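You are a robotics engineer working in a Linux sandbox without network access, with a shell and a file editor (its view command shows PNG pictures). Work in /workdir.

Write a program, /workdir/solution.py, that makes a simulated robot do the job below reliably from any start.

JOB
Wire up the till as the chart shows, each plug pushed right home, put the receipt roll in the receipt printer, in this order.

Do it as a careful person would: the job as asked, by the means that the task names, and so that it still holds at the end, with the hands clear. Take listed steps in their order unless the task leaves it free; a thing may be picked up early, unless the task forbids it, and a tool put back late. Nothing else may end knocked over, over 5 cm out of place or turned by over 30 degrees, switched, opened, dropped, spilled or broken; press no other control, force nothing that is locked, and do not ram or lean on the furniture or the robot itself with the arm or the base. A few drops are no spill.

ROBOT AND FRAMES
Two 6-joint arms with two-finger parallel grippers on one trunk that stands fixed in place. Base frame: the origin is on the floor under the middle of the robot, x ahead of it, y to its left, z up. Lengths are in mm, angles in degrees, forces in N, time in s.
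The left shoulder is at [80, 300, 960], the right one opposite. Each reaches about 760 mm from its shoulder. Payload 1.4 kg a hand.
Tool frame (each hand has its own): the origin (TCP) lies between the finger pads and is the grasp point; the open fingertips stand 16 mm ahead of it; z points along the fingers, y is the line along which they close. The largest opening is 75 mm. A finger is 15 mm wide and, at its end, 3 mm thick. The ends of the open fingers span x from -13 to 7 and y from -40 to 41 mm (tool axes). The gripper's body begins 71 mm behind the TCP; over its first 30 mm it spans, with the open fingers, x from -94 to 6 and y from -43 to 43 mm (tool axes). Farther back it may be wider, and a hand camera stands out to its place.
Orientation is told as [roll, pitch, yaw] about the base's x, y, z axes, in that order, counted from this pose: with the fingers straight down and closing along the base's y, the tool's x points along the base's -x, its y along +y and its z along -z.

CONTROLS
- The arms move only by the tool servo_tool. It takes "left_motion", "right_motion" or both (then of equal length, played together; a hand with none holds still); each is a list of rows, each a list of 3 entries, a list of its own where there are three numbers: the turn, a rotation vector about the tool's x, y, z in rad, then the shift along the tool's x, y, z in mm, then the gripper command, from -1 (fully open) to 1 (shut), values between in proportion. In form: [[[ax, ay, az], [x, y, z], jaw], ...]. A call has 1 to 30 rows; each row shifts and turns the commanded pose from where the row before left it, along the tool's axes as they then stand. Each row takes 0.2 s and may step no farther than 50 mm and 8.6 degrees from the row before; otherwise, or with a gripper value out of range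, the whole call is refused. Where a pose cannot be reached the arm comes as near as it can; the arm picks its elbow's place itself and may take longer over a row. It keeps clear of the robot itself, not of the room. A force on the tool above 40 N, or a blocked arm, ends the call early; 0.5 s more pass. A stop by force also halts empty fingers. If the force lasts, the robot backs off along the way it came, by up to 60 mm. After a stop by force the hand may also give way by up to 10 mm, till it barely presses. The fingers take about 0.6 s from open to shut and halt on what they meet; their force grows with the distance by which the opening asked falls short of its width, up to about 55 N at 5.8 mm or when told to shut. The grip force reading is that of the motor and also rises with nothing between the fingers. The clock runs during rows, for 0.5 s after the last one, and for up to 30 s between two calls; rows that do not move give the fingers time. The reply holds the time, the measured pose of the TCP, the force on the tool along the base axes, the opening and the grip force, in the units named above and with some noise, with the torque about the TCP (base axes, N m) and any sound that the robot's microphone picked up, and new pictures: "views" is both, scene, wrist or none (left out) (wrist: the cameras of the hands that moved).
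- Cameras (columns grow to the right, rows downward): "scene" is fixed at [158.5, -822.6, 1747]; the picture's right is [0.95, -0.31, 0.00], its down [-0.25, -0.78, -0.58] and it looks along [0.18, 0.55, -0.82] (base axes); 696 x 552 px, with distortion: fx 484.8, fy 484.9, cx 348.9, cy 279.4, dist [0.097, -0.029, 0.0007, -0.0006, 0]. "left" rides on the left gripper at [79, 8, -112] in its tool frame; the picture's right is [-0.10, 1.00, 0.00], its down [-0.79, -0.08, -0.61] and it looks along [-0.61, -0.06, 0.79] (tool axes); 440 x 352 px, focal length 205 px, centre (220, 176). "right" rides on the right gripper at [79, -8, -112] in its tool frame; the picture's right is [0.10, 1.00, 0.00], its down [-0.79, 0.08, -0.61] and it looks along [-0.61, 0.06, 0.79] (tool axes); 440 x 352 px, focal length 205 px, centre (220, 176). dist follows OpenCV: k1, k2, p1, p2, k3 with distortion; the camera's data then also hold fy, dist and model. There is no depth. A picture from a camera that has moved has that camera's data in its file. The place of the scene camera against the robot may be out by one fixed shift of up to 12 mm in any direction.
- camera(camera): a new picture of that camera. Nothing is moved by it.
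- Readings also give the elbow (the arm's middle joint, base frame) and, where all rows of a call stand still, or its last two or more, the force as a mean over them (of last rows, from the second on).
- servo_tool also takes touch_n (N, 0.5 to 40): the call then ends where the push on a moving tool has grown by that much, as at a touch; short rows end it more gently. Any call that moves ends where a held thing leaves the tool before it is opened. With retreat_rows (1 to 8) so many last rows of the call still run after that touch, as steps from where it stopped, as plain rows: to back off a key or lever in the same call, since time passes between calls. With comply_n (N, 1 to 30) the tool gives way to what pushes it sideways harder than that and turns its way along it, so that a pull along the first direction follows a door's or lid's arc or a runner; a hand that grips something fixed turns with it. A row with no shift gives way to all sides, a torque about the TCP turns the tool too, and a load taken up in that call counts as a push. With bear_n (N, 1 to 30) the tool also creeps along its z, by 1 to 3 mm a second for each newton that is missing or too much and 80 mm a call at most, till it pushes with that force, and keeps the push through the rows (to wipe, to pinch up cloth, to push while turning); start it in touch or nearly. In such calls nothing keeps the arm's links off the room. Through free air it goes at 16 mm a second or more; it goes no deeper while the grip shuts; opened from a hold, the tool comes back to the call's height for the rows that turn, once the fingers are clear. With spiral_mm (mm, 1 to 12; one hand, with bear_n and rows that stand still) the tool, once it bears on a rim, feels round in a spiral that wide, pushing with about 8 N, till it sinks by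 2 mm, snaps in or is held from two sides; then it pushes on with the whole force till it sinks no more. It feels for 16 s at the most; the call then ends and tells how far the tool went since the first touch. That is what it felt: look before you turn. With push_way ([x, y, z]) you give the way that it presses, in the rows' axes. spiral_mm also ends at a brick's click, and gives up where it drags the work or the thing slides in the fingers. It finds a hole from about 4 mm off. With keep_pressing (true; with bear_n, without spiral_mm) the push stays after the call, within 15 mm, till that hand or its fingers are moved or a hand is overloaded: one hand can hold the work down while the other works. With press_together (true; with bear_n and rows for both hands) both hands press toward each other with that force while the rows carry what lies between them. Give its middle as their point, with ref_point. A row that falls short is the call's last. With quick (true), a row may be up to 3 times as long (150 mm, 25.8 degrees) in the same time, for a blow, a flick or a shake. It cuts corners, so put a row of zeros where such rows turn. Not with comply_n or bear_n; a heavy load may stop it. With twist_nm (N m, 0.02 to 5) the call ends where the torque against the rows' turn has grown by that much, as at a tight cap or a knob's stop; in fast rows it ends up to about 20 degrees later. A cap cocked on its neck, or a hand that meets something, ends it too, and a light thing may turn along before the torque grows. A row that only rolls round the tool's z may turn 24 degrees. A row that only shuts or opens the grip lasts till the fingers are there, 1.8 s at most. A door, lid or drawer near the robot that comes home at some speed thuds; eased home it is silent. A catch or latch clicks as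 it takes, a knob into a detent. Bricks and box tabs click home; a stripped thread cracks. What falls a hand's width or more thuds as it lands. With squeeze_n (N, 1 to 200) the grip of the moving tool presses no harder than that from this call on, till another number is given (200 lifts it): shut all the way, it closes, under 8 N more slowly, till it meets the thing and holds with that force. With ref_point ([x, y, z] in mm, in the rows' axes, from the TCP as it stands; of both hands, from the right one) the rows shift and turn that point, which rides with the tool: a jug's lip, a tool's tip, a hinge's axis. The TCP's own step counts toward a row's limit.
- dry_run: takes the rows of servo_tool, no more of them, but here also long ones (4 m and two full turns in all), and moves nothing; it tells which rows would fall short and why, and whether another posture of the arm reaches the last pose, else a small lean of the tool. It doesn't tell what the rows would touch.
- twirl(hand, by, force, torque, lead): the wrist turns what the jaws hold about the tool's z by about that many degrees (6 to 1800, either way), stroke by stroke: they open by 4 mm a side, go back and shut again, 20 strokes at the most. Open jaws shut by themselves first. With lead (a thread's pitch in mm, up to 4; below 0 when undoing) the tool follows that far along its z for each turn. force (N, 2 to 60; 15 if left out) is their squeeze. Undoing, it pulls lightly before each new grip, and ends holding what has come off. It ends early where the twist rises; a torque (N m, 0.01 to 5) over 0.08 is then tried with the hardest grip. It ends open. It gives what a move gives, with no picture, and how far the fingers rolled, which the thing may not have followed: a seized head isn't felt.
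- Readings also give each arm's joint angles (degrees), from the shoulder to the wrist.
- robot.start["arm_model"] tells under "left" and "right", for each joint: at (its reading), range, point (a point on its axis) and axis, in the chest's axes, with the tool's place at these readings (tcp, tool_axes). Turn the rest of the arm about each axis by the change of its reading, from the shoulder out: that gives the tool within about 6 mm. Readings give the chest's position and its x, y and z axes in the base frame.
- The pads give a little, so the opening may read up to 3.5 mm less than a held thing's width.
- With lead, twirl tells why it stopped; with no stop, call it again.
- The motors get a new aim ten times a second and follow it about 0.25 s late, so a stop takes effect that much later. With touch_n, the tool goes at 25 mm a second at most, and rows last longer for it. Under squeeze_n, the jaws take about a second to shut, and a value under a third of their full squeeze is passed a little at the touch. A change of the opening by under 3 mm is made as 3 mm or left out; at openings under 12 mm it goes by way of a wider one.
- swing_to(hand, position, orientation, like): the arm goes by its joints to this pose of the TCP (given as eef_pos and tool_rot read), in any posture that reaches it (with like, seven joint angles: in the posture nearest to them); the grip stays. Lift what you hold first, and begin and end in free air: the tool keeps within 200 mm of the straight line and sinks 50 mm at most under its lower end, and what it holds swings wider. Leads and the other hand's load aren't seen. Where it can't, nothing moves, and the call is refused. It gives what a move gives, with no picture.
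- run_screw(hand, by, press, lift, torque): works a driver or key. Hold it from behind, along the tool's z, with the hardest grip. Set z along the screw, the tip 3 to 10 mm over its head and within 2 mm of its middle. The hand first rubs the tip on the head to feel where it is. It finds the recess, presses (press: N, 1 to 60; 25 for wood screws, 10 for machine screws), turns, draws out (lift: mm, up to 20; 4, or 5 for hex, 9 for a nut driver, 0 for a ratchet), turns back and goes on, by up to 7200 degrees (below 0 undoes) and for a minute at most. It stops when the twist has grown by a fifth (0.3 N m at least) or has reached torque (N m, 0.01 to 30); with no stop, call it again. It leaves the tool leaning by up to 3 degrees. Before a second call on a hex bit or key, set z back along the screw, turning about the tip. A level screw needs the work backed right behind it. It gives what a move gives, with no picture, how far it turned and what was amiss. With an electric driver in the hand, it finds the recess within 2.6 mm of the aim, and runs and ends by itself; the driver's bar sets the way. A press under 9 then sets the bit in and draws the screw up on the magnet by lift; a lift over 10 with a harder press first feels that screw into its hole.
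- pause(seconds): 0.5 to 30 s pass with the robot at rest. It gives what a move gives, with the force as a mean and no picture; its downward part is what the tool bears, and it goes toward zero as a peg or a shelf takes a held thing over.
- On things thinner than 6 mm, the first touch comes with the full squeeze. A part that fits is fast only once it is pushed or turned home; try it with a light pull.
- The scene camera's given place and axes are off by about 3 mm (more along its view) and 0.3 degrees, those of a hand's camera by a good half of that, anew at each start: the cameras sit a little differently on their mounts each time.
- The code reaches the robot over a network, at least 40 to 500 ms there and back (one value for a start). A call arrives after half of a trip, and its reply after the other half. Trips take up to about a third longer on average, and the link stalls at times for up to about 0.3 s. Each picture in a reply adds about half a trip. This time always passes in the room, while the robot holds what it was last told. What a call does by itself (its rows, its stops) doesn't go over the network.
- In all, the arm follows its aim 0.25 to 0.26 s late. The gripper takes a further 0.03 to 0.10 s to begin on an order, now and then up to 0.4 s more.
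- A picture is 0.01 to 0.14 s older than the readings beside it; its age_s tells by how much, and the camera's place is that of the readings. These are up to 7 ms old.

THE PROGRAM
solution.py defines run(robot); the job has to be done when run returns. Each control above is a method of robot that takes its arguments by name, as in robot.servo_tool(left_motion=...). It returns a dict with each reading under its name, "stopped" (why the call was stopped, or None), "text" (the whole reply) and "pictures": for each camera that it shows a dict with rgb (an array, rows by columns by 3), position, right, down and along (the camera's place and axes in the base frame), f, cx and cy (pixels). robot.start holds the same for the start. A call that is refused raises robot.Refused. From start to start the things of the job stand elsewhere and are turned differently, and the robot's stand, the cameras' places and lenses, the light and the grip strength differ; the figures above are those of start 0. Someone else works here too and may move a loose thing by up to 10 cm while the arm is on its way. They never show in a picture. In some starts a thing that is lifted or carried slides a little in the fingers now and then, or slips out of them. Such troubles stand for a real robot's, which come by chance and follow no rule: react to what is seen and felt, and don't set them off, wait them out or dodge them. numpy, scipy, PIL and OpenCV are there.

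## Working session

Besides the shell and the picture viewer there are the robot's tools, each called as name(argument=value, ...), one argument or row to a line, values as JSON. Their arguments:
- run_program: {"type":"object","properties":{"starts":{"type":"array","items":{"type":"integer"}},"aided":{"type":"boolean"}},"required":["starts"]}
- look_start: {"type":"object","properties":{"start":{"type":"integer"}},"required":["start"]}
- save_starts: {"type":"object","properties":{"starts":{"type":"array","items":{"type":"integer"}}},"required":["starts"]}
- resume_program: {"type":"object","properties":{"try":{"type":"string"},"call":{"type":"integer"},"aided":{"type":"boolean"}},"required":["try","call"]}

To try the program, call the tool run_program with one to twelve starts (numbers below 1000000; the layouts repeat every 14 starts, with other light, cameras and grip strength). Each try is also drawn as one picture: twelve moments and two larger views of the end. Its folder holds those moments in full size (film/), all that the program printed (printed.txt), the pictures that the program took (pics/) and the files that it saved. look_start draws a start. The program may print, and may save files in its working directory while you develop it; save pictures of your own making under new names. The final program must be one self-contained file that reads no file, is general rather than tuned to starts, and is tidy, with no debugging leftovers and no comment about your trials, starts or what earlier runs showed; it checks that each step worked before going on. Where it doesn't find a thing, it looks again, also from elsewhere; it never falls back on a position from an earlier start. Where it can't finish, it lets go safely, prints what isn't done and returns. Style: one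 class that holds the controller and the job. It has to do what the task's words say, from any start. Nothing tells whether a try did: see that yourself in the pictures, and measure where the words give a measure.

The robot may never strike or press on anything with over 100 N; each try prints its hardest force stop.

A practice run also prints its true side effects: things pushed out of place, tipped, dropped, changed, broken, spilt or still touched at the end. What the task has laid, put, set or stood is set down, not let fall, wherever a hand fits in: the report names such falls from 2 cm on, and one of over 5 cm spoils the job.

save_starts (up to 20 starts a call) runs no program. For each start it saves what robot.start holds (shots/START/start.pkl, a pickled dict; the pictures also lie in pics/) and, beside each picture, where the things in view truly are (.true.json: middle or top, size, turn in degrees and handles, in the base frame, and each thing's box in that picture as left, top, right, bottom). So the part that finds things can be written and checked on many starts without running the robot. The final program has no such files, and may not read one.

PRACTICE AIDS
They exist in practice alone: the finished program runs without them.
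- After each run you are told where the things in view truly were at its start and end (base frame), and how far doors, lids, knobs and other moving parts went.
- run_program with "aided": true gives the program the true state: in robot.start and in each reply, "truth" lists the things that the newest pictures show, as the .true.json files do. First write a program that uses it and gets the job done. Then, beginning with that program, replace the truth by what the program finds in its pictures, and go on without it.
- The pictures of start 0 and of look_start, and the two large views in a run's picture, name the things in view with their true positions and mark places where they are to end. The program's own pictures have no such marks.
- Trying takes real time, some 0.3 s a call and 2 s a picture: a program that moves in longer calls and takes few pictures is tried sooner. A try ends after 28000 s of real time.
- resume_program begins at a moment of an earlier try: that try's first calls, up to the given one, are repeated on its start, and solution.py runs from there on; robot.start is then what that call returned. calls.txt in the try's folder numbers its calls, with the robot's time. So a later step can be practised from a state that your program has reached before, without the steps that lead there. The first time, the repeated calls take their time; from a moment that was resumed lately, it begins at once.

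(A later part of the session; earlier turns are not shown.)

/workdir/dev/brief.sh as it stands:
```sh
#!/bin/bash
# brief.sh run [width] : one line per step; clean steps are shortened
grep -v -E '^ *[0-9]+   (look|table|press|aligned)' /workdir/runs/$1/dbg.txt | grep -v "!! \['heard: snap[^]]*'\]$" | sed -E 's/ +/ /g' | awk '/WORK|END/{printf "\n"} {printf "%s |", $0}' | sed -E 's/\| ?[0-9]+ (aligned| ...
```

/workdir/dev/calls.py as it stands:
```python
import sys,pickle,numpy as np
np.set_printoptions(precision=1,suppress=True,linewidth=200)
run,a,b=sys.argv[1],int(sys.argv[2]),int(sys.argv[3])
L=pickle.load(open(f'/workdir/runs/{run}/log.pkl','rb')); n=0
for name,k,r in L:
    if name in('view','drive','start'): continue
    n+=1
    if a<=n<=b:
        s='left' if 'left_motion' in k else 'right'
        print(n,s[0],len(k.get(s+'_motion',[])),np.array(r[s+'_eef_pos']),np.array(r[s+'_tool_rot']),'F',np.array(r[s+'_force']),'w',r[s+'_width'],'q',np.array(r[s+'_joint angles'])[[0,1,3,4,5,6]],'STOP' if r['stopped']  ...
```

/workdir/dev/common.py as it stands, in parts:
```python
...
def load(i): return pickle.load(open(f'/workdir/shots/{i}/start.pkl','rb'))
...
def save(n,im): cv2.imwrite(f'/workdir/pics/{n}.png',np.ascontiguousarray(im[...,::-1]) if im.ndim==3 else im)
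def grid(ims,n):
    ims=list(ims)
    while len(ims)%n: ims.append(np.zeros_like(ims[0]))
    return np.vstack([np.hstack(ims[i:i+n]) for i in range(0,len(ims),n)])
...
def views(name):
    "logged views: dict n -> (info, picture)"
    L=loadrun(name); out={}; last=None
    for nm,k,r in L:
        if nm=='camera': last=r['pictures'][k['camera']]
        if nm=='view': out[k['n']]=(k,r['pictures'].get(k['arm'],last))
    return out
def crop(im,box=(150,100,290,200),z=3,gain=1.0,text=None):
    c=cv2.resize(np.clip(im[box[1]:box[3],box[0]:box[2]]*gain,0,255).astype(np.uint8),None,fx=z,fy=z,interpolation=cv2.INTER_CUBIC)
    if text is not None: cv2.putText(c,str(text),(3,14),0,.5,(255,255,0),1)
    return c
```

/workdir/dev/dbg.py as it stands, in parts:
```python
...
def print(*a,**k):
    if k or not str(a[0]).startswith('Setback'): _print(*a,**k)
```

```bash
cd /workdir; for s in 110; do echo == $s; dev/brief.sh 017_start$s 600; done; for s in 101 104 105 106 108 109 111; do echo == $s; dev/brief.sh 017_start$s 210 | grep -v -E 'w1[0-9.]+ +([0-9]+ LAY [^A-Z]*)?HOME \|$' | grep -v -E '^$|BAY ok'; done
```

```text
== 110

 23 printer : l yellow (-78 214 6/97) (t43 l0 k-12 r22 s-3 u0) w15.1 31 LAY (-175 -99 7/-90) 0 47 !! ["left : row 1 (row 1: the arm can't take that pose from this posture; short by 0.0 mm and 3.0 degrees)"] HOME |
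 51 PRINTER : l yellow (-165 -78 7/-62)  52 !! ['left : row 1 (row 1: joint 4 at its end (1 is at the shoulder); short by 6.0 mm and 0.0 degrees)'] 54 !! ['left : row 1 (row 1: joint 4 at its end (1 is at the shoulder); short by 15.0 mm and 8.0 degrees)'] 62 SB the fingers missed 63 !! ['left : row 4 (row 4: joint 4 at its end (1 is at the shoulder); short by 18.0 mm and 7.0 degrees)'] |
 64 PRINTER : l yellow (-165 -82 7/-62) (t43 l0 k0 r12 s-3 u0) 65 !! ['left : row 1 (row 1: joint 4 at its end (1 is at the shoulder); short by 15.0 mm and 4.0 degrees)'] 67 !! ['left : row 1 (row 1: joint 4 at its end (1 is at the shoulder); short by 11.0 mm and 7.0 degrees)'] 75 SB the fingers missed 76 !! ['left : row 6 (row 6: joint 4 at its end (1 is at the shoulder); short by 19.0 mm and 6.0 degrees)'] |
 77 PRINTER : l yellow (-248 135 7/-98)R-10  78 !! ['left : row 1 (row 1: joint 4 at its end (1 is at the shoulder); short by 21.0 mm and 5.0 degrees)'] 81 !! ['left : row 2 (row 2: joint 4 at its end (1 is at the shoulder); short by 9.0 mm and 4.0 degrees)'] 90 SB the fingers missed 91 !! ['left : row 11 (row 11: joint 4 at its end (1 is at the shoulder); short by 20.0 mm and 5.0 degrees)'] |
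 92 PRINTER : l yellow (-247 133 8/-100)R-15  93 !! ['left : row 1 (row 1: joint 4 at its end (1 is at the shoulder); short by 39.0 mm and 3.0 degrees)'] 95 SB is not where it was |
 95 PRINTER : l yellow (-16 130 40/0)  96 !! ['left : row 9 (row 9: joint 6 at its end (1 is at the shoulder); short by 10.0 mm and 4.0 degrees)'] 97 !! ['left : row 2 (row 2: joint 6 at its end (1 is at the shoulder); short by 18.0 mm and 3.0 degrees)'] 98 SB is not where it was 98 SB there is no free way |
 98 PRINTER : l yellow (-247 133 8/-100)R-15  99 !! ['left : row 2 (row 2: joint 4, 6 at its end (1 is at the shoulder); short by 12.0 mm and 4.0 degrees)'] 100 !! ['left : row 4 (row 4: joint 4 at its end (1 is at the shoulder); short by 6.0 mm and 6.0 degrees)'] 101 SB is not where it was |
 101 PRINTER : l yellow (-16 130 40/0) (t43 l0 k0 r22 s-7 u0) 102 !! ["left : row 4 (row 4: the arm would meet the robot's body; short by 9.0 mm and 5.0 degrees)"] 103 !! ["left : row 1 (row 1: the arm would meet the robot's body; short by 13.0 mm and 5.0 degrees)"] 104 SB is not where it was 104 SB there is no free way |
 104 PRINTER : l yellow (-247 133 8/-100)R-15 (t43 l0 k0 r22 s-7 u0) 105 !! ['left : row 2 (row 2: joint 4 at its end (1 is at the shoulder); short by 12.0 mm and 3.0 degrees)'] 107 SB is not where it was 108 !! ['left : row 8 (row 8: joint 4 at its end (1 is at the shoulder); short by 21.0 mm and 8.0 degrees)'] |
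 109 PRINTER : l yellow (-247 133 8/-100)R-15 (t43 l0 k0 r22 s-7 u0) 109 SB there is no free way |
 109 PRINTER : l yellow (-16 130 40/0) (t43 l0 k0 r22 s-7 u0) 109 SB there is no free way |
 109 PRINTER : l yellow (-247 133 8/-100)R-15 (t43 l0 k0 r22 s-7 u0) 109 SB there is no free way |
 109 PRINTER : l yellow (-247 133 8/-100)R-15 (t43 l0 k0 r22 s1 u0) 109 SB there is no free way |
 109 power supply : l white (-158 135 6/-73) (t43 l0 k0 r22 s-7 u0) 109 SB there is no free way |
 109 power supply : l white (-158 135 6/-73) (t43 l0 k0 r22 s-7 u0) 109 SB there is no free way |
 109 power supply : l white (-158 135 6/-73) (t43 l0 k0 r22 s-7 u0) 109 SB there is no free way |
 109 power supply : l white (-158 135 6/-73) (t43 l0 k0 r12 s-7 u0) 109 SB there is no free way |
 109 power supply : l white (-158 135 6/-73) (t43 l0 k12 r22 s-7 u0) 109 SB there is no free way |
 109 power supply : l white (-158 135 6/-73) (t43 l0 k0 r12 s-3 u0) 109 SB there is no free way |
 109 power supply : l white (-158 135 6/-73) (t35 l0 k0 r22 s-7 u0) 109 SB there is no free way |
 109 power supply : l white (-158 135 6/-73) (t43 l0 k0 r12 s-7 u0) 109 SB there is no free way |
 109 power supply : l white (-158 135 6/-73)  109 SB there is no free way |
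 109 power supply : l white (-158 135 6/-73) (t48.5 l0 k0 r22 s-7 u0) 109 SB there is no free way |
 109 power supply : l white (-158 135 6/-73)  109 SB there is no free way |
 109 power supply : l white (-158 135 6/-73) (t48.5 l0 k0 r22 s-3 u0) 109 SB there is no free way |
 109 power supply : l white (-158 135 6/-73)  109 SB there is no free way |
 109 power supply : l white (-158 135 6/-73) (t48.5 l0 k0 r22 s-3 u0) 109 SB there is no free way |
 109 POWER : l white (-158 135 6/-73) (t43 l0 k0 r22 s-7 u0) 109 SB there is no free way |
 109 POWER : l white (-158 135 6/-73)  109 SB there is no free way |
 109 POWER : l white (-158 135 6/-73) (t48.5 l0 k0 r22 s-7 u0) 109 SB there is no free way |
 109 POWER : l white (-158 135 6/-73)  109 SB there is no free way |
 109 POWER : l white (-158 135 6/-73)  109 SB there is no free way |
 109 POWER : l white (-158 135 6/-73) (t43 l0 k12 r22 s-7 u0) 109 SB there is no free way |
 109 POWER : l white (-158 135 6/-73) (t43 l0 k-12 r22 s-7 u0) 109 SB there is no free way |
 109 POWER : l white (-158 135 6/-73) (t43 l0 k0 r12 s-7 u0) 109 SB there is no free way |
 109 POWER : l white (-158 135 6/-73)  109 SB there is no free way |
 109 POWER : l white (-158 135 6/-73) (t43 l0 k0 r22 s-7 u0) 109 SB there is no free way |
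 109 POWER : l white (-158 135 6/-73) (t48.5 l0 k0 r12 s-7 u0) 109 SB there is no free way |
 109 POWER : l white (-158 135 6/-73)  109 SB there is no free way |
 109 POWER : l white (-158 135 6/-73)  109 SB there is no free way |
 109 POWER : l white (-158 135 6/-73) (t43 l0 k0 r22 s-7 u0) 109 SB there is no free way 109 SB there is no free way |
 109 drawer : r red (-138 -430 7/-93) (t48.5 l0 k0 r22 s-7 u0) 109 SB there is no free way |
 109 drawer : r red (-138 -430 7/-93) (t48.5 l0 k12 r22 s-7 u0) 109 SB there is no free way |
 109 drawer : r red (-138 -430 7/-93) (t48.5 l0 k0 r12 s-7 u0) 109 SB there is no free way |
 109 drawer : r red (-138 -430 7/-93) (t48.5 l0 k0 r22 s-7 u0) 109 SB there is no free way |
 109 drawer : r red (-138 -430 7/-93) (t48.5 l0 k12 r22 s-7 u0) 109 SB there is no free way |
 109 drawer : r red (-138 -430 7/-93) (t48.5 l0 k0 r12 s-7 u0) 109 SB there is no free way |
 109 drawer : r red (-138 -430 7/-93) (t48.5 l0 k0 r12 s-7 u0) 109 SB there is no free way 109 SB there is no free way |
 109 drawer : r red (-138 -430 7/-93) (t48.5 l0 k0 r22 s-7 u0) 109 SB there is no free way |
 109 drawer : r red (-138 -430 7/-93) (t48.5 l0 k0 r12 s-7 u0) 109 SB there is no free way |
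 109 drawer : r red (-92 -85 7/83) (t48.5 l0 k0 r22 s-7 u0) 109 SB there is no free way |
 109 drawer : r red (-138 -430 7/-93) (t48.5 l0 k12 r22 s-7 u0) 109 SB there is no free way |
 109 drawer : r red (-138 -430 7/-93) (t48.5 l0 k12 r22 s-7 u0) 109 SB there is no free way |
 109 DRAWER : r red (-138 -430 7/-93)  109 SB there is no free way |
 109 DRAWER : r red (-138 -430 7/-93)  109 SB there is no free way |
 109 DRAWER : r red (-138 -430 7/-93) (t43 l0 k0 r22 s1 u0) 109 SB there is no free way |
 109 DRAWER : r red (-138 -430 7/-93)  109 SB there is no free way |
 109 DRAWER : r red (-138 -430 7/-93) (t43 l0 k0 r22 s1 u0) 109 SB there is no free way |
 109 DRAWER : r red (-138 -430 7/-93)  109 SB there is no free way |
 109 DRAWER : r red (-138 -430 7/-93) (t43 l0 k12 r22 s-3 u0) 109 SB there is no free way |
 109 DRAWER : r red (-138 -430 7/-93) (t43 l0 k0 r22 s-7 u0) 109 SB there is no free way |
 109 DRAWER : r red (-92 -85 7/83)  109 SB there is no free way |
 109 DRAWER : r red (-138 -430 7/-93)  109 SB there is no free way |
 109 DRAWER : r red (-138 -430 7/-93) (t43 l0 k0 r12 s-3 u0) 109 SB there is no free way |
 109 DRAWER : r red (-138 -430 7/-93) (t43 l0 k12 r22 s-3 u0) 109 SB there is no free way |
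 109 DRAWER : r red (-138 -430 7/-93)  109 SB there is no free way |
 109 DRAWER : r red (-138 -430 7/-93) (t43 l0 k0 r22 s1 u0) 109 SB there is no free way 109 SB there is no free way |
 109 card reader : r green (-120 -586 5/-104)R14 (t43 l0 k0 r22 s1 u4.5) 109 SB there is no free way |
 109 card reader : r green (-120 -586 5/-104)R14 (t43 l0 k0 r22 s1 u4.5) 109 SB there is no free way |
 109 card reader : r green (-120 -586 5/-104)R14 (t43 l0 k0 r22 s-3 u4.5) 109 SB there is no free way |
 109 card reader : r green (-120 -586 5/-104)R14 (t43 l0 k0 r22 s-3 u4.5) 109 SB there is no free way |
 109 card reader : r green (-120 -586 5/-104)R14 (t43 l0 k0 r22 s-3 u4.5) 109 SB there is no free way |
 109 card reader : r green (-120 -586 5/-104)R14 (t43 l0 k12 r22 s-3 u4.5) 109 SB there is no free way |
 109 card reader : r green (-120 -586 5/-104)R14 (t43 l0 k0 r12 s-7 u4.5) 109 SB there is no free way |
 109 card reader : r green (-120 -586 5/-104)R14 (t35 l0 k0 r22 s-3 u4.5) 109 SB there is no free way |
 109 card reader : r green (-120 -586 5/-104)R14 (t43 l0 k0 r12 s-3 u4.5) 109 SB there is no free way |
 109 card reader : r green (-120 -586 5/-104)R14 (t43 l0 k0 r22 s-3 u4.5) 109 SB there is no free way |
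 109 card reader : r green (-120 -586 5/-104)R14 (t43 l0 k0 r22 s1 u4.5) 109 SB there is no free way |
 109 card reader : r green (-120 -586 5/-104)R14 (t43 l0 k0 r22 s-3 u4.5) 109 SB there is no free way |
 109 card reader : r green (-120 -586 5/-104)R14 (t43 l0 k0 r22 s-3 u4.5) 109 SB there is no free way 109 SHIFT (-120 -586 6/-104) 0 |
 109 CARDS : r green (-120 -586 5/-104)R14 (t20 l10 k0 r22 s0 u4.5) 109 SB there is no free way |
 109 CARDS : r green (-120 -586 5/-104)R14 (t43 l0 k0 r22 s1 u4.5) 109 SB there is no free way |
 109 CARDS : r green (-120 -586 5/-104)R14 (t43 l0 k0 r22 s-3 u4.5) 109 SB there is no free way |
 109 CARDS : r green (-120 -586 5/-104)R14 (t48.5 l0 k0 r22 s-3 u4.5) 109 SB there is no free way |
 109 CARDS : r green (-120 -586 5/-104)R14 (t43 l0 k0 r12 s-3 u4.5) 109 SB there is no free way |
 109 CARDS : r green (-120 -586 5/-104)R14 (t43 l0 k0 r22 s-3 u4.5) 109 SB there is no free way |
 109 CARDS : r green (-120 -586 5/-104)R14 (t43 l0 k12 r22 s-3 u4.5) 109 SB there is no free way |
 109 CARDS : r green (-120 -586 5/-104)R14 (t43 l0 k0 r22 s-7 u4.5) 109 SB there is no free way |
 109 CARDS : r green (-120 -586 5/-104)R14 (t43 l0 k0 r12 s-3 u4.5) 109 SB there is no free way |
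 109 CARDS : r green (-120 -586 5/-104)R14 (t43 l0 k0 r12 s-3 u4.5) 109 SB there is no free way |
 109 CARDS : r green (-120 -586 5/-104)R14 (t43 l0 k0 r22 s-3 u4.5) 109 SB there is no free way |
 109 CARDS : r green (-120 -586 5/-104)R14 (t43 l0 k0 r22 s1 u4.5) 109 SB there is no free way |
 109 CARDS : r green (-120 -586 5/-104)R14 (t43 l0 k0 r22 s1 u4.5) 109 SB there is no free way |
 109 CARDS : r green (-120 -586 5/-104)R14 (t43 l0 k0 r22 s-3 u4.5) 109 SB there is no free way |
 109 scanner : r blue (-128 -158 5/92) (t48.5 l0 k0 r22 s-3 u0) 109 SB there is no free way |
 109 scanner : r blue (-128 -158 5/92) (t43 l0 k0 r22 s-7 u0) 109 SB there is no free way |
 109 scanner : r blue (-128 -158 5/92) (t48.5 l0 k0 r22 s-3 u0) 109 SB there is no free way |
 109 scanner : r blue (-128 -158 5/92) (t48.5 l0 k0 r12 s-7 u0) 109 SB there is no free way |
 109 scanner : r blue (-128 -158 5/92) (t48.5 l0 k0 r22 s-3 u0) 109 SB there is no free way |
 109 scanner : r blue (-128 -158 5/92) (t43 l0 k0 r12 s-7 u0) 109 SB there is no free way |
 109 scanner : r blue (-128 -158 5/92) (t48.5 l0 k0 r22 s1 u0) 109 SB there is no free way |
 109 scanner : r blue (-128 -158 5/92) (t48.5 l0 k0 r22 s-3 u0) 109 SB there is no free way |
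 109 scanner : r blue (-128 -158 5/92) (t48.5 l0 k0 r22 s1 u0) 109 SB there is no free way |
 109 scanner : r blue (-128 -158 5/92) (t48.5 l0 k-12 r22 s-3 u0) 109 SB there is no free way |
 109 scanner : r blue (-128 -158 5/92) (t48.5 l0 k12 r22 s-3 u0) 109 SB there is no free way |
 109 scanner : r blue (-128 -158 5/92) (t48.5 l0 k0 r22 s1 u0) 109 SB there is no free way |
 109 scanner : r blue (-128 -158 5/92) (t48.5 l0 k0 r22 s1 u0) 109 SB there is no free way |
 109 scanner : r blue (-128 -158 5/92) (t48.5 l0 k12 r22 s-3 u0) 109 SB there is no free way |
 109 SCANNER : r blue (-128 -158 5/92)  109 SB there is no free way |
 109 SCANNER : r blue (-128 -158 5/92)  109 SB there is no free way |
 109 SCANNER : r blue (-128 -158 5/92) (t43 l0 k12 r22 s-3 u0) 109 SB there is no free way |
 109 SCANNER : r blue (-128 -158 5/92) (t43 l0 k-12 r22 s-3 u0) 109 SB there is no free way |
 109 SCANNER : r blue (-128 -158 5/92) (t43 l0 k0 r12 s-3 u0) 109 SB there is no free way |
 109 SCANNER : r blue (-128 -158 5/92) (t43 l0 k12 r22 s-3 u0) 109 SB there is no free way |
 109 SCANNER : r blue (-128 -158 5/92)  109 SB there is no free way |
 109 SCANNER : r blue (-128 -158 5/92) (t43 l0 k0 r22 s1 u0) 109 SB there is no free way |
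 109 SCANNER : r blue (-128 -158 5/92) (t48.5 l0 k0 r22 s-7 u0) 109 SB there is no free way |
 109 SCANNER : r blue (-128 -158 5/92) (t43 l0 k0 r22 s1 u0) 109 SB there is no free way |
 109 SCANNER : r blue (-128 -158 5/92) (t43 l0 k-12 r22 s-3 u0) 109 SB there is no free way |
 109 SCANNER : r blue (-128 -158 5/92) (t43 l0 k0 r12 s-7 u0) 109 SB there is no free way |
 109 SCANNER : r blue (-128 -158 5/92) (t43 l0 k0 r22 s1 u0) 109 SB there is no free way |
 109 SCANNER : r blue (-128 -158 5/92)  109 SB there is no free way 109 SB there is no free way 109 SB there is no free way 109 SB there is no free way 109 SB there is no free way 109 SB there is no free way 109 SB there is no free way 109 SB there is no free way 109 SB there is no free way 109 SB there is no free way 109 SB there is no free way 109 SB there is no free way 109 SB there is no free way 109 SB there is no free way 109 SB there is no free way 109 SB there is no free way 109 SB there is no free way 109 SB there is no free way |
 109 END 247.90 real 305 cpu 145 {'PRINTER': 15, 'yellow': 3, 'power supply': 15, 'POWER': 15, 'drawer': 15, 'DRAWER': 15, 'card reader': 15, 'CARDS': 15, 'scanner': 15, 'SCANNER': 15, 'check': 15, 'park': 2} |

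== 101
 23 printer : l yellow (-138 372 7/100) (t43 l0 k-12 r22 s-3 u0) w15.2 31 LAY (-135 -121 7/-90) 0 HOME 52 SHIFT (-91 -155 7/-84) 0 |
 52 PRINTER : r yellow (-141 -65 7/-54)R13 (t20 l10 k0 r22 s0 u4.5) 59 SB the fingers missed 61 SHIFT None None 61 SB lies out of reach |
 63 PRINTER : r yellow (-141 -69 7/-57) (t35 l0 k0 r22 s-3 u0) 70 SB the fingers missed 72 SHIFT None None 72 SB lies out of reach |
 72 PRINTER : l yellow (-16 130 40/0) (t43 l0 k0 r12 s-3 u0) w15.1 84 !! ['heard: pop'] 85 LAY (-135 381 7/90) 0 HOME |
 131 power supply : l white (-125 -289 7/-88)R-14 (t48.5 l0 k0 r22 s1 u0) 142 SB the fingers missed |
 175 POWER : l white (-89 291 6/-47) (t43 l0 k0 r12 s-7 u0) w11.8 HOME 202 SHIFT (-72 -199 7/91) 0 |
 202 drawer : l red (-47 -199 6/91) (t35 l26 k180 r22 s0 u0) 205 SB lies tipped |
 208 drawer : r red (-57 -546 7/-91) (t48.5 l0 k12 r22 s-7 u4.5) w15.0 215 LAY (-110 -424 7/-90) 45 HOME 235 SHIFT (-112 -400 7/-97) 0 |
 235 DRAWER : r red (-162 -430 8/-97) (t20 l0 k0 r22 s0 u4.5) w14.8 |
 300 CARDS : r green (-155 -556 6/-77)  w15.9 M M HOME |
 376 SCANNER : r blue (-135 -659 6/-79)  w15.9 397 !! ["right : row 1 (row 1: the arm can't take that pose from this posture; short by 0.0 mm and 3.0 degrees)"] HOME |
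 442 END 1250.00 real 841 cpu 140 {'PRINTER': 4, 'yellow': 1, 'power supply': 1, 'drawer': 1} |
== 104
 23 SHIFT (-70 183 7/88) 0 |
 23 printer : l yellow (-35 213 6/88) (t20 l10 k180 r22 s0 u0) w15.1 |
 37 printer : r yellow (-72 192 7/89)  w15.1 46 LAY (-175 -99 7/-90) 45 M HOME |
 110 power supply : l white (-99 285 6/91)R-12 (t35 l0 k-12 r22 s-3 u0) w12.0 117 LAY (-175 6 6/-90) 0 HOME 136 SHIFT (-195 -23 6/-105) 0 |
 136 POWER : l white (-180 7 6/-75)R14 (t20 l10 k0 r22 s0 u4.5) w11.8 |
 256 CARDS : r green (-149 -554 6/-74)  w15.8 M HOME |
 319 SCANNER : r blue (-142 -659 6/-68)  w15.8 M M M M HOME |
 429 END 1305.50 real 785 cpu 79 {} |
== 105
 52 PRINTER : r yellow (-140 -72 6/-51)  w15.2 HOME 76 SHIFT (-110 368 6/61) 0 |
 76 power supply : l white (-110 368 6/61)R-13 (t20 l-10 k0 r22 s0 u4.5) w11.8 |
 116 POWER : l white (-196 11 6/-81)  w12.2 M HOME 162 SHIFT (-92 -180 7/95) 0 |
 162 drawer : r red (-67 -150 7/95) (t20 l-10 k0 r22 s0 u4.5) w15.2 |
 202 DRAWER : r red (-106 -399 6/-55)  w15.2 HOME 224 SHIFT (-177 -538 6/-84) 0 |
 224 card reader : r green (-177 -538 6/-84)R14 (t20 l10 k0 r22 s0 u4.5) w15.9 |
 386 END 1171.90 real 690 cpu 81 {} |
== 106
 100 POWER : l white (-217 10 6/-92) (t43 l0 k0 r12 s-3 u0) w12.1 M M HOME 154 SHIFT (-70 -466 7/-87) 0 |
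 154 drawer : r red (-27 -466 6/-87)R10 (t20 l18 k0 r22 s0 u4.5) w15.1 |
 168 drawer : r red (-73 -469 7/-90) (t48.5 l0 k12 r22 s-7 u0) w15.1 175 LAY (-135 -411 7/-90) 45 HOME 217 SHIFT (-172 -168 7/-133) 0 |
 217 DRAWER : r red (-147 -138 8/-163) (t20 l0 k180 r22 s0 u0) 219 SB is not where it was 246 SB was not found 272 SB was not found 298 SB was not found |
 298 DRAWER : r red (-16 -160 40/0) (t48.5 l0 k0 r12 s-7 u0) w15.1 309 !! ['heard: pop'] 310 LAY (-155 -400 7/-90) 20 HOME |
 342 DRAWER : r red (-156 -386 7/-58) (t43 l0 k12 r12 s-3 u0) 351 SB the fingers missed |
 355 DRAWER : r red (-171 -391 7/-77) (t43 l0 k0 r22 s1 u4.5) w14.8 HOME 379 SHIFT (-180 -445 6/-78) 0 |
 379 card reader : r green (-180 -445 6/-78)R11 (t20 l10 k0 r22 s0 u4.5) w16.0 |
 468 SCANNER : r blue (-143 -658 6/-69)R-10  w15.8 M HOME |
 550 END 1451.10 real 884 cpu 126 {'DRAWER': 6, 'red': 1} |
== 108
 21 printer : l yellow (-132 384 7/102) (t43 l0 k-12 r22 s-3 u0) w15.2 29 LAY (-175 -99 7/-90) 0 HOME 50 SHIFT (-149 -93 7/-100) 0 |
 50 PRINTER : r yellow (-199 -63 7/-70)R14 (t20 l-10 k180 r22 s0 u4.5) 57 SB the fingers missed 59 SHIFT None None 59 SB lies out of reach |
 61 PRINTER : l yellow (-198 -65 7/-75) (t43 l0 k0 r12 s1 u0) 70 SB the fingers missed 72 SHIFT (-173 -97 7/-105) 145.00 |
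 72 PRINTER : r yellow (-198 -67 8/-75)R90 (t0 l0 k180 r22 s0 u4.5) w12.9 |
 85 PRINTER : l yellow (-16 130 40/0) (t43 l0 k0 r12 s1 u0) w15.0 99 !! ['heard: pop'] 100 LAY (-175 -99 7/-90) 0 HOME |
 146 power supply : l white (-177 346 7/84)R-16  148 SB lies tipped |
 148 power supply : l white (-180 348 7/86) (t43 l0 k-12 r22 s-3 u0) w12.2 155 LAY (-175 6 6/-90) 20 172 !! ["left : row 1 (row 1: the arm can't take that pose from this posture; short by 0.0 mm and 3.0 degrees
 260 card reader : r green (-202 -512 5/-95)  w15.8 269 LAY (-135 -556 6/-90) 20 M HOME |
 424 END 1151.50 real 761 cpu 104 {'PRINTER': 4, 'yellow': 1, 'power supply': 1} |
== 109
 21 printer : l yellow (-125 298 6/96)  w15.1 29 LAY (-135 -121 7/-90) 0 HOME 51 SHIFT (-90 -149 7/-89) 0 |
 51 PRINTER : r yellow (-65 -149 7/-59)R14 (t20 l-10 k180 r22 s0 u4.5) 58 SB the fingers missed 60 SHIFT None None 60 SB lies out of reach |
 219 CARDS : r green (-148 -554 6/-72)  w15.8 HOME 243 SHIFT (-70 -588 6/-79) 0 |
 243 scanner : r blue (22 -588 6/-79) (t20 l10 k0 r22 s0 u0) w16.1 |
 355 END 947.90 real 606 cpu 79 {'PRINTER': 2} |
== 111
 21 SHIFT (-70 204 7/89) 0 |
 21 printer : l yellow (-23 204 6/89) (t20 l18 k180 r12 s0 u4.5) 29 SB the fingers missed |
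 33 printer : r yellow (-26 194 8/89) (t35 l-9 k-12 r12 s-3 u0) 44 SB the fingers missed 45 !! ["right : row 1 (row 1: the arm can't take that pose from this posture; short by 0.0 mm and 3.0 degrees)"] 46 SHIFT
 46 printer : l yellow (-26 -149 5/-89) (t35 l18 k20 r12 s0 u4.5) w14.9 |
 116 power supply : l white (-160 382 7/82)R-15  118 SB lies tipped |
 174 drawer : r red (-63 -188 7/99) (t48.5 l0 k-12 r22 s-7 u0) 181 !! ['stopped in row 8 (right hand): the force on the tool passed its limit at 42 N (the readings are from after the stop); the commanded pose i
 213 DRAWER : r red (-124 -404 7/-58) (t43 l0 k0 r12 s1 u0) 220 SB the fingers missed 222 SHIFT None None 222 SB lies out of reach |
 399 END 1202.60 real 699 cpu 83 {'printer': 3, 'power supply': 1, 'drawer': 1, 'DRAWER': 2} |
```

```bash
cd /workdir; export OMP_NUM_THREADS=1; python dev/calls.py 017_start110 44 56; sed -n '/^  44/,/^  62/p' runs/017_start110/dbg.txt | cut -c1-170; python - <<'EOF'
import pickle,numpy as np
np.set_printoptions(precision=1,suppress=True,linewidth=200)
L=pickle.load(open('/workdir/runs/017_start110/log.pkl','rb'))
for n,k,r in L:
    if n=='drive' and 44<=k['n']<=56: print(k['n'],k['q'],k['a'])
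n=0
for name,k,r in L:
    if name in('view','drive','start'): continue
    n+=1
    if n in (47,52): print([l for l in r['text'].split('\n') if not l.startswith(('right','chest','{'))])
EOF
```

```text
44 l 12 [471.5 183.2 783.2] [ -1.5 -40.4  -0.1] F [-6.2 -0.4  1.9] w 15.1 q [ 18.4  29.2 125.2 -13.7 100.3  14. ] 
45 l 16 [473.3 183.2 783.1] [ -1.4 -40.2  -0.2] F [-9.9  1.7  1.8] w 15.1 q [ 18.3  29.4 124.6 -13.1 100.2  13.9] 
46 l 18 [477.3 183.2 782.7] [ -1.5 -40.4   0. ] F [-8.5  1.3  3.5] w 15.1 q [ 18.2  30.  123.8 -13.2 100.2  13.9] 
47 l 6 [476.3 182.  782.8] [ -1.5 -40.3  -0.2] F [-0.7  0.2  0.1] w 29.2 q [ 18.3  29.9 123.9 -13.1 100.1  13.9] 
48 l 9 [463.  185.1 839. ] [ -0.6 -37.5  -0.7] F [ 0.   1.1 -4.2] w 29.2 q [ 18.4  19.8 120.8   3.1 100.1  14.2] 
49 l 1 [463.1 185.  839.2] [ -0.6 -37.5  -0.7] F [ 0.2  0.8 -3.9] w 29.2 q [ 18.4  19.8 120.8   3.1 100.1  14.2] 
50 l 15 [308.1 -43.1 921.5] [0.2 5.4 0.1] F [-7.7  9.1 -2.5] w 2.1 q [48.1 47.4 52.2 84.1 86.1 48.2] 
51 l 1 [308.2 -43.1 921.5] [0.2 5.4 0.1] F [-8.5  9.1 -3.2] w 2.1 q [48.1 47.4 52.2 84.1 86.1 48.2] 
52 l 19 [312.1 -45.1 932.7] [-0.5  4.9  0.3] F [-8.   8.4 -4.1] w 38.0 q [47.9 48.1 48.4 86.5 86.  48.1] 
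53 l 1 [311.  -43.7 932.8] [-0.1  5.2  0.3] F [-8.7  8.9 -3. ] w 38.0 q [47.9 48.1 48.4 86.9 86.  48.1] 
54 l 30 [310.7 -43.2 933.1] [0.  5.3 0.3] F [-8.7  9.  -3.7] w 38.0 q [47.9 48.1 48.3 87.2 86.  48.1] 
55 l 7 [294.2 -36.4 904. ] [-3.   1.6 -7. ] F [ 7.4 -7.6  1.1] w 38.0 q [49.6 38.8 70.2 70.1 86.7 42.7] 
56 l 11 [294.4 -31.4 899.8] [-1.7  0.5 -8. ] F [ 5.6 -4.9  0.4] w 38.0 q [49.9 38.2 71.8 69.2 88.4 41.9] 
  44   press 15 [9.2 0.5 0.5]
  45   press 21 [11.0 0.5 0.2]
  46 !! ['heard: snap']
  46   press 25 [15.0 0.6 -0.1]
  47 !! ["left hand out of reach, approached as far as the arm can: row 1 (row 1: the arm can't take that pose from this posture; short by 0.0 mm and 3.0 degrees)"]
  49   look l marks 3 [-32.9 134.9 103.2 0.8 -39.8 -0.8] corr [0.1 1.0 -0.7]
  49   out receipt printer -0.22 1.00
  49 HOME receipt printer
  51   look l marks 4 [-186.5 -97.0 177.1 0.6 2.1 -0.4] corr [1.3 1.1 -1.0]
  51   table y(-165 -78 7 / -62)1.0 b(-46 -481 5 / -87)1.0 b(-129 -158 5 / 92)1.0 g(-27 -251 6 / 87)R211.0 w(-154 -22 7 / -87)0.9 g(-120 -586 5 / -104)R140.9? r(-138 -430
  51 WORK till PRINTER : l yellow (-165 -78 7 / -62) (t43 l0 k0 r22 s-3 u0)
  52 !! ['left hand out of reach, approached as far as the arm can: row 1 (row 1: joint 4 at its end (1 is at the shoulder); short by 6.0 mm and 0.0 degrees)']
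  53   look l marks 5 [-185.1 -98.5 188.4 0.3 1.9 -0.4] corr [-2.5 0.6 -0.1]
  54 !! ['left hand out of reach, approached as far as the arm can: row 1 (row 1: joint 4 at its end (1 is at the shoulder); short by 15.0 mm and 8.0 degrees)']
  58   look l marks 1 [-211.1 -80.7 156.0 -1.3 -2.1 -8.3] corr [-0.1 0.5 -0.3]
  62 SETBACK till PRINTER : the fingers missed a yellow plug [0.0, 2.5]
44 [ 18.4  29.1 125.3 -13.7 100.3  14.1] [ 18.2  29.7 123.7 -15.5 100.6  13.7]
45 [ 18.3  29.4 124.6 -13.1 100.2  14. ] [ 18.   30.3 122.7 -15.1 100.5  13.6]
46 [ 18.1  30.  123.8 -13.2 100.2  13.9] [ 17.9  30.6 122.3 -14.7 100.4  13.5]
47 [ 18.3  29.9 123.9 -13.  100.1  13.9] [ 17.9  30.6 122.3 -14.7 100.4  13.5]
48 [ 18.4  19.7 120.8   3.1 100.1  14.2] [ 19.3  17.1 123.9  -1.3 101.3  15.3]
49 [ 18.5  19.7 120.8   3.2 100.1  14.2] [ 19.3  17.6 123.3  -0.7 101.3  15.3]
50 [48.2 47.4 52.2 84.1 86.1 48.1] [49.2 45.6 58.8 78.6 86.9 50.1]
51 [48.2 47.4 52.2 84.1 86.1 48.1] [49.2 45.6 58.8 78.6 86.9 50.1]
52 [47.9 48.  48.5 86.4 86.  48.1] [ 44.5  18.4 132.8  -9.8  75.5 -13.1]
53 [47.9 48.1 48.4 86.9 86.1 48.1] [ 44.5  19.  132.2  -9.2  75.5 -13.1]
55 [49.6 38.8 70.1 70.2 86.7 42.7] [ 45.5  29.1 130.  -17.9  76.3 -12.2]
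56 [49.9 38.2 71.9 69.1 88.4 41.9] [ 46.1  30.7 130.2 -19.7  77.7 -10.9]
['time: 126.6', 'left_eef_pos: [476.3, 182.0, 782.8]', 'left_tool_rot: [-1.5, -40.3, -0.2]', 'left_force: [-0.7, 0.2, 0.1]', 'left_mean force: [-0.29, -0.13, 0.12]', 'left_moment: [-0.01, -0.03, -0.02]', 'left_width: 29.2', 'left_finger_force: 0.1', 'left_joint angles: [18.3, 29.9, 0.0, 123.9, -13.1, 100.1, 13.9]', 'left_elbow: [203.8, 251.9, 1188.9]', "left hand out of reach, approached as far as the arm can: row 1 (row 1: the arm can't take that pose from this posture; short by 0.0 mm and 3.0 degrees)", "left joints allow a turn about the tool's z of: [130.0, -100.0]"]
['time: 136.7', 'left_eef_pos: [312.1, -45.1, 932.7]', 'left_tool_rot: [-0.5, 4.9, 0.3]', 'left_force: [-8.0, 8.4, -4.1]', 'left_moment: [0.0, -0.12, -0.06]', 'left_width: 38.0', 'left_finger_force: 0.0', 'left_joint angles: [47.9, 48.1, 0.0, 48.4, 86.5, 86.0, 48.1]', 'left_elbow: [204.8, 139.1, 1136.1]', 'left hand out of reach, approached as far as the arm can: row 1 (row 1: joint 4 at its end (1 is at the shoulder); short by 6.0 mm and 0.0 degrees)', "left joints allow a turn about the tool's z of: [0.0, -70.0]"]
```

```bash
cd /workdir; head -c 600 runs/017_start110/calls.txt; echo; sed -n '46,50p' runs/017_start110/calls.txt | cut -c1-200; cat > solution.py <<'EOF'
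import numpy as np
def run(robot):
    def show(t,r): print(t,r['time'],r['left_eef_pos'],r['left_tool_rot'],r['left_joint angles'],r['left_width'],[l for l in r['text'].split('\n') if 'reach' in l or 'stop' in l or 'commanded' in l])
    show('start',robot.start)
    z=[[0,0,0],[0,0,0],1-2*29.1/75]
    r=robot.servo_tool(left_motion=[z]*6); show('open',r)
    r=robot.servo_tool(left_motion=[z]*4); show('still',r)
    r=robot.servo_tool(left_motion=[[[0,0,0],[0,0,-.01],z[2]]]*4); show('tiny',r)
    r=robot.servo_tool(left_motion=[[[0,0,0],[0,0,-10],z[2]]]*4+[z]*3); show('back',r)
    r=robot.swing_to(hand='left',position=r['left_eef_pos'],orientation=r['left_tool_rot'],like=r['left_joint angles']); show('swing',r); print(r['text'])
    r=robot.servo_tool(left_motion=[z]*4); show('still',r)
EOF
```

```text
1 5.6 s servo_tool
2 6.4 s servo_tool
3 9.5 s servo_tool
4 10.3 s servo_tool
5 13.9 s servo_tool
6 14.7 s servo_tool
7 19.1 s servo_tool
8 22.2 s servo_tool
9 23.0 s servo_tool
10 26.1 s servo_tool
11 26.9 s servo_tool
12 30.6 s servo_tool
13 31.4 s servo_tool
14 36.0 s servo_tool
15 38.9 s servo_tool
16 39.7 s servo_tool
17 44.0 s servo_tool
18 44.9 s servo_tool
19 50.2 s servo_tool
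20 53.7 s servo_tool
21 54.6 s servo_tool
22 58.5 s servo_tool
23 59.2 s servo_tool
24 62.5 s servo_tool
25 67.6 s servo_tool
26 68.4 s servo_tool
27 70.6 s servo_tool
28 73.4 s servo_tool
29 74.2 s servo_tool
30 
46 124.3 s servo_tool
47 126.6 s servo_tool
48 129.0 s servo_tool
49 130.0 s servo_tool
50 134.0 s servo_tool
```

resume_program(
  try="017_start110",
  call=46,
)

```text
start 110: the program ran to its end; ended at 134 s after 6 calls; force stops 0; side effects: none; picture: runs/018_start110/film.png
truly, at the start (base frame, mm): white lead middle [329.0, 200.0, 743.0]; white plug middle [340.0, 26.0, 746.0], turned -176.0 degrees; white plug middle [318.0, 373.0, 746.0], turned 4.0 degrees; yellow lead middle [440.0, 90.0, 743.0]; yellow plug middle [465.0, -84.0, 747.0], turned -172.0 degrees; yellow plug middle [416.0, 264.0, 747.0], turned 8.0 degrees; red lead middle [378.0, -210.0, 744.0]; red plug middle [402.0, -35.0, 747.0], turned -6.0 degrees; red plug middle [356.0, -385.0, 747.0], turned 176.0 degrees; green lead middle [432.0, -371.0, 744.0]; green plug middle [467.0, -200.0, 745.0], turned -2.0 degrees; green plug middle [375.0, -535.0, 745.0], turned 164.0 degrees; blue lead middle [406.0, -269.0, 743.0]; blue plug middle [365.0, -108.0, 745.0], turned 2.0 degrees; blue plug middle [448.0, -428.0, 745.0], turned -178.0 degrees; receipt roll middle [450.0, 375.0, 769.0], turned 0.0 degrees
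truly, at the end (base frame, mm): white lead middle [330.0, 200.0, 743.0]; white plug middle [340.0, 26.0, 746.0], turned -177.0 degrees; white plug middle [318.0, 373.0, 746.0], turned 4.0 degrees; yellow lead middle [350.0, 121.0, 751.0]; yellow plug middle [329.0, -31.0, 747.0], turned -154.0 degrees; yellow plug middle [481.0, 180.0, 780.0], turned -90.0 degrees; red lead middle [382.0, -211.0, 744.0]; red plug middle [424.0, -41.0, 747.0], turned -15.0 degrees; red plug middle [356.0, -385.0, 747.0], turned 176.0 degrees; green lead middle [432.0, -371.0, 744.0]; green plug middle [467.0, -200.0, 745.0], turned -2.0 degrees; green plug middle [375.0, -535.0, 745.0], turned 164.0 degrees; blue lead middle [406.0, -269.0, 743.0]; blue plug middle [365.0, -108.0, 745.0], turned 2.0 degrees; blue plug middle [448.0, -428.0, 745.0], turned -178.0 degrees; receipt roll middle [450.0, 375.0, 769.0], turned 0.0 degrees
start 124.3 [477.0, 183.2, 783.0] [-1.5, -40.4, 0.0] [18.2, 30.0, 0.0, 123.8, -13.2, 100.2, 13.9] 15.1 []
open 126.6 [476.1, 182.2, 782.8] [-1.5, -40.3, -0.2] [18.3, 29.9, 0.0, 123.9, -13.1, 100.1, 13.9] 29.2 ["left hand out of reach, approached as far as the arm can: row 1 (row 1: the arm can't take that pose from this posture; short by 0.0 mm and 3.0 degrees)"]
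still 128.0 [476.1, 182.2, 782.8] [-1.5, -40.3, -0.2] [18.3, 29.9, 0.0, 123.9, -13.1, 100.1, 13.9] 29.2 []
tiny 129.4 [476.1, 182.2, 782.8] [-1.5, -40.3, -0.2] [18.3, 29.9, 0.0, 123.9, -13.1, 100.1, 13.9] 29.2 []
back 131.4 [473.7, 182.6, 820.6] [-1.7, -40.8, -0.1] [18.4, 23.1, 0.0, 123.2, -6.1, 100.1, 13.9] 29.2 []
swing 132.2 [473.8, 182.8, 820.4] [-1.7, -40.7, -0.1] [18.3, 23.2, 0.0, 123.2, -6.1, 100.1, 13.9] 29.2 []
time: 132.2
left_eef_pos: [473.8, 182.8, 820.4]
left_tool_rot: [-1.7, -40.7, -0.1]
left_force: [0.0, 0.0, 0.1]
left_moment: [0.05, -0.02, 0.0]
left_width: 29.2
left_finger_force: 0.1
left_joint angles: [18.3, 23.2, 0.0, 123.2, -6.1, 100.1, 13.9]
left_elbow: [177.9, 261.2, 1203.1]
right_eef_pos: [269.9, -457.7, 938.7]
right_tool_rot: [1.4, 2.6, 4.3]
right_force: [2.4, -0.4, -0.4]
right_moment: [-0.07, -0.01, -0.03]
right_width: 2.5
right_finger_force: 0.1
right_joint angles: [-31.1, 8.9, 0.0, 105.0, 69.1, 90.4, -35.4]
right_elbow: [112.1, -330.8, 1220.9]
chest position: [0.0, -0.1, 960.0]
chest axes: [[1.0, 0.0, 0.0], [0.0, 1.0, 0.0], [0.0, 0.0, 1.0]]
still 133.6 [473.8, 182.8, 820.4] [-1.7, -40.7, -0.1] [18.3, 23.2, 0.0, 123.2, -6.1, 100.1, 13.9] 29.2 []
```

```bash
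cd /workdir; export OMP_NUM_THREADS=1; python - <<'EOF'
import pickle,numpy as np
np.set_printoptions(precision=1,suppress=True,linewidth=200)
for run,n0 in (('016_start3',288),('016_start3',392),('017_start101',397),('017_start108',172),('017_start111',45),('017_start104',70),('017_start105',72)):
    L=pickle.load(open(f'/workdir/runs/{run}/log.pkl','rb')); print(run)
    for n,k,r in L:
        if n=='drive' and n0-1<=k['n']<=n0+7 and (k['rows']>1 or k['n']==n0): print('  ',k['n'],k['arm'][0],k['rows'],k['q'],k['a']-k['q'])
EOF
```

```text
016_start3
   287 r 13 [ 23.3  22.5 114.1   6.2 104.4  16.9] [-0.4  0.6 -0.9 -2.6 -0.1 -0.4]
   288 r 0 [ 23.5  22.5 114.1   6.4 104.5  17.1] [-0.6  0.6 -0.9 -2.8 -0.1 -0.6]
   289 r 6 [ 24.   17.1 105.8  23.8 104.4  17.4] [ 0.6 -4.3  4.6 -5.   1.3  1. ]
   291 r 15 [-30.   11.8  98.3  73.2  91.6 -30.5] [-2.  -1.6  4.7 -4.2 -1.  -2.7]
   292 l 10 [ 11.5  13.6 120.4  21.1  94.7  10.3] [ 0.   0.7  0.6 -0.8  0.5  0.8]
   294 l 8 [ 28.   19.3 108.9  28.5 101.1  25.5] [ 0.   1.4  0.7 -1.2  0.5  0.5]
016_start3
   391 r 13 [ 16.4  18.1 123.8  -4.2 100.9  10.9] [-0.4  0.7 -1.5 -1.5 -0.2 -0.4]
   392 r 0 [ 16.5  18.  123.9  -4.1 100.8  10.9] [-0.6  0.8 -1.6 -1.6 -0.2 -0.4]
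   393 r 6 [ 16.9  10.4 117.1  13.1 100.9  11.5] [ 0.6 -3.5  3.7 -4.   1.2  0.6]
   395 r 13 [-30.5  11.2  99.5  72.2  90.9 -31.2] [-1.6 -1.   3.4 -3.2 -0.4 -2.1]
   396 l 10 [ 11.5  13.3 120.4  20.9  94.5  10.3] [ 0.1  1.1  0.5 -0.6  0.7  0.6]
   398 l 8 [ 27.9  19.7 108.6  28.  100.8  25.1] [ 0.2  0.9  1.  -0.7  0.8  1. ]
017_start101
   396 r 13 [ 16.1  18.4 121.9  -0.7 100.3  10.8] [-0.3  0.7 -1.6 -1.4 -0.2 -0.5]
   397 r 0 [ 16.2  18.3 122.   -0.7 100.1  10.8] [-0.3  0.8 -1.8 -1.4 -0.  -0.4]
   398 r 6 [ 16.6  10.7 115.6  15.7 100.5  11.2] [ 0.7 -3.2  2.9 -3.1  0.9  0.8]
   400 r 13 [-30.9  10.9 100.   71.9  90.9 -31.5] [-1.4 -0.7  2.9 -3.  -0.3 -1.9]
   401 l 10 [ 11.2  13.9 120.3  20.8  93.8  10.1] [ 0.3  0.3  1.  -0.7  1.   1. ]
   403 l 8 [ 27.8  19.6 109.2  27.9 100.5  25.4] [ 0.1  0.9  0.9 -0.9  0.9  0.9]
017_start108
   171 l 13 [ 16.   37.7 113.6 -12.7  99.9  11.7] [-0.4  0.3 -0.9 -2.5 -0.6 -0.5]
   172 l 0 [ 16.1  37.6 113.7 -12.6 100.   11.7] [-0.5  0.4 -1.  -2.6 -0.6 -0.4]
   173 l 6 [ 17.   29.2 110.6   2.9 100.7  12.6] [ 0.1 -3.7  4.3 -5.8  0.4  0.3]
   175 l 13 [ -5.9   2.3 108.4  73.2  89.2  -2.9] [-2.  -4.6  7.6 -4.9 -1.5 -2.7]
   176 r 16 [38.1 31.5 80.9 63.1 88.8 40.8] [ 0.2  1.5 -1.5  1.   0.5  1. ]
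   178 r 16 [-30.   10.3 101.8  63.7  89.6 -29.4] [ 0.3  0.2  0.   0.4 -0.2 -0.3]
   179 l 19 [ 39.1  26.  114.8   6.5  63.  -29.1] [ 1.  -0.1  5.  -6.7  0.  -1. ]
017_start111
   45 r 0 [ 46.2  68.   51.3  24.5  80.2 -28.1] [ 0.6  1.6  2.9 -2.6  2.5  1.2]
   46 r 6 [ 43.4  58.9  60.6  24.6  76.7 -30.9] [ 2.1 -0.9 -5.7  5.8  4.2  1.9]
   47 r 26 [-33.1  19.   98.4  64.5  87.1 -36.9] [ 0.9 -9.1  4.9  3.9  2.7  2. ]
   48 l 21 [ 54.7  56.5  59.4  24.6  95.5 -19.1] [ 0.3  1.4  1.3 -1.6 -0.4 -0.4]
   50 l 4 [ 53.8  70.1  42.3  27.1  93.8 -21.2] [-0.4  1.7 -1.5  1.5 -0.7 -0.4]
   51 l 8 [ 53.8  70.7  42.5  26.1  93.9 -21. ] [ 0.2  1.7  0.6 -0.5  0.6  0.8]
   52 l 8 [ 53.6  71.4  41.4  27.2  93.4 -20.8] [ 0.4  1.   1.8 -1.6  1.1  0.7]
017_start104
   70 r 8 [ 52.4  51.1  79.9  13.7 124.6  38. ] [-0.4  1.5 -1.3  1.  -0.8 -0.6]
   71 r 8 [ 52.2  51.1  79.4  13.6 124.5  37.8] [-0.2  1.5 -0.8  1.1 -0.7 -0.4]
   73 r 10 [ 51.8  52.1  77.2  15.6 124.   37.4] [-1.4  1.1 -0.8 -2.6  1.2 -0.7]
   74 r 10 [ 51.5  52.5  77.4  15.  124.4  37.5] [-1.1  0.7 -1.  -1.9  0.8 -0.8]
   75 r 10 [ 51.4  52.4  77.4  15.2 124.   37.3] [-1.   0.8 -1.  -2.1  1.2 -0.7]
   76 r 10 [ 51.8  52.5  76.9  15.7 124.   37.4] [-1.4  0.8 -0.5 -2.7  1.2 -0.8]
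   77 r 10 [ 51.6  52.5  77.6  14.9 124.5  37.5] [-1.1  0.8 -1.2 -1.9  0.7 -0.9]
017_start105
   72 r 6 [ 24.5  12.1 116.   11.9 107.3  23.3] [ 0.5 -1.2 -1.   1.5  0.9  0.8]
   74 r 14 [-31.2   9.6 103.8  68.4  90.5 -27. ] [-0.2  0.6 -0.8  0.8  1.1 -0.6]
   75 l 6 [ 4.6 20.2 98.2 61.6 88.7  6.1] [ 0.7  1.1 -1.5  0.2  1.1  0.8]
   77 l 15 [ 10.2   8.9 131.3  24.5 104.6  73. ] [ 0.8  0.9  0.4 -0.2  1.2  0.5]
   79 l 3 [  6.8  16.  133.7  14.5 104.   70.4] [-0.6  1.   0.7 -0.7 -0.3 -1.1]
```

```bash
cd /workdir; export OMP_NUM_THREADS=1; grep -h -E 'SETBACK.*missed' runs/017_start1*/dbg.txt | grep -v '\[0.0' | cut -c1-100; cat > dev/multi.py <<'EOF'
import sys; sys.path.insert(0,'/workdir/dev')
from common import *
z=float(sys.argv[1]); box=tuple(int(a) for a in sys.argv[2].split(',')); ims=[]
for a in sys.argv[3:]:
    run,ns=a.split(':'); V=views(run); ks=sorted(V)
    for n in map(int,ns.split(',')):
        k=min(ks,key=lambda a:abs(a-n)); ims.append(crop(V[k][1]['rgb'],box,z,1.2,run[-3:]+':%d'%k))
save('show',grid(ims,max(1,int(1400//ims[0].shape[1]))if len(ims)>1 else 1))
EOF
for r in 101:52:72 108:50:85 109:51:75 111:213:235; do IFS=: read s a b <<< $r; awk -v a=$a -v b=$b '$1>=a && $1<=b' runs/017_start$s/dbg.txt | grep -E 'look|picked' | awk '{printf "%s%s ", $1, ($2=="picked"?"P":"")}'; echo; done; python dev/multi.py 2.2 140,40,300,200 017_start101:54,57,65,68 017_start108:52,55,64,68 017_start109:53,56,64,67 017_start111:215,218,226,229
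```

```text
  59 SETBACK till PRINTER : the fingers missed a yellow plug [29.1, 13.0]
  70 SETBACK till PRINTER : the fingers missed a yellow plug [29.1, 13.1]
 351 SETBACK till DRAWER : the fingers missed a red plug [49.8, 0.0]
  57 SETBACK till PRINTER : the fingers missed a yellow plug [29.1, 12.7]
  70 SETBACK till PRINTER : the fingers missed a yellow plug [13.1, 3.6]
  58 SETBACK till PRINTER : the fingers missed a yellow plug [29.0, 13.2]
  44 SETBACK receipt printer : the fingers missed a yellow plug [2.0, 0.0]
 220 SETBACK till DRAWER : the fingers missed a red plug [25.9, 13.1]
52 54 57 63 65 68 
50 52 55 61 64 68 75 78 81P 
51 53 56 62 64 67 70P 72 74 
213 215 218 224 226 228 230 233 
```

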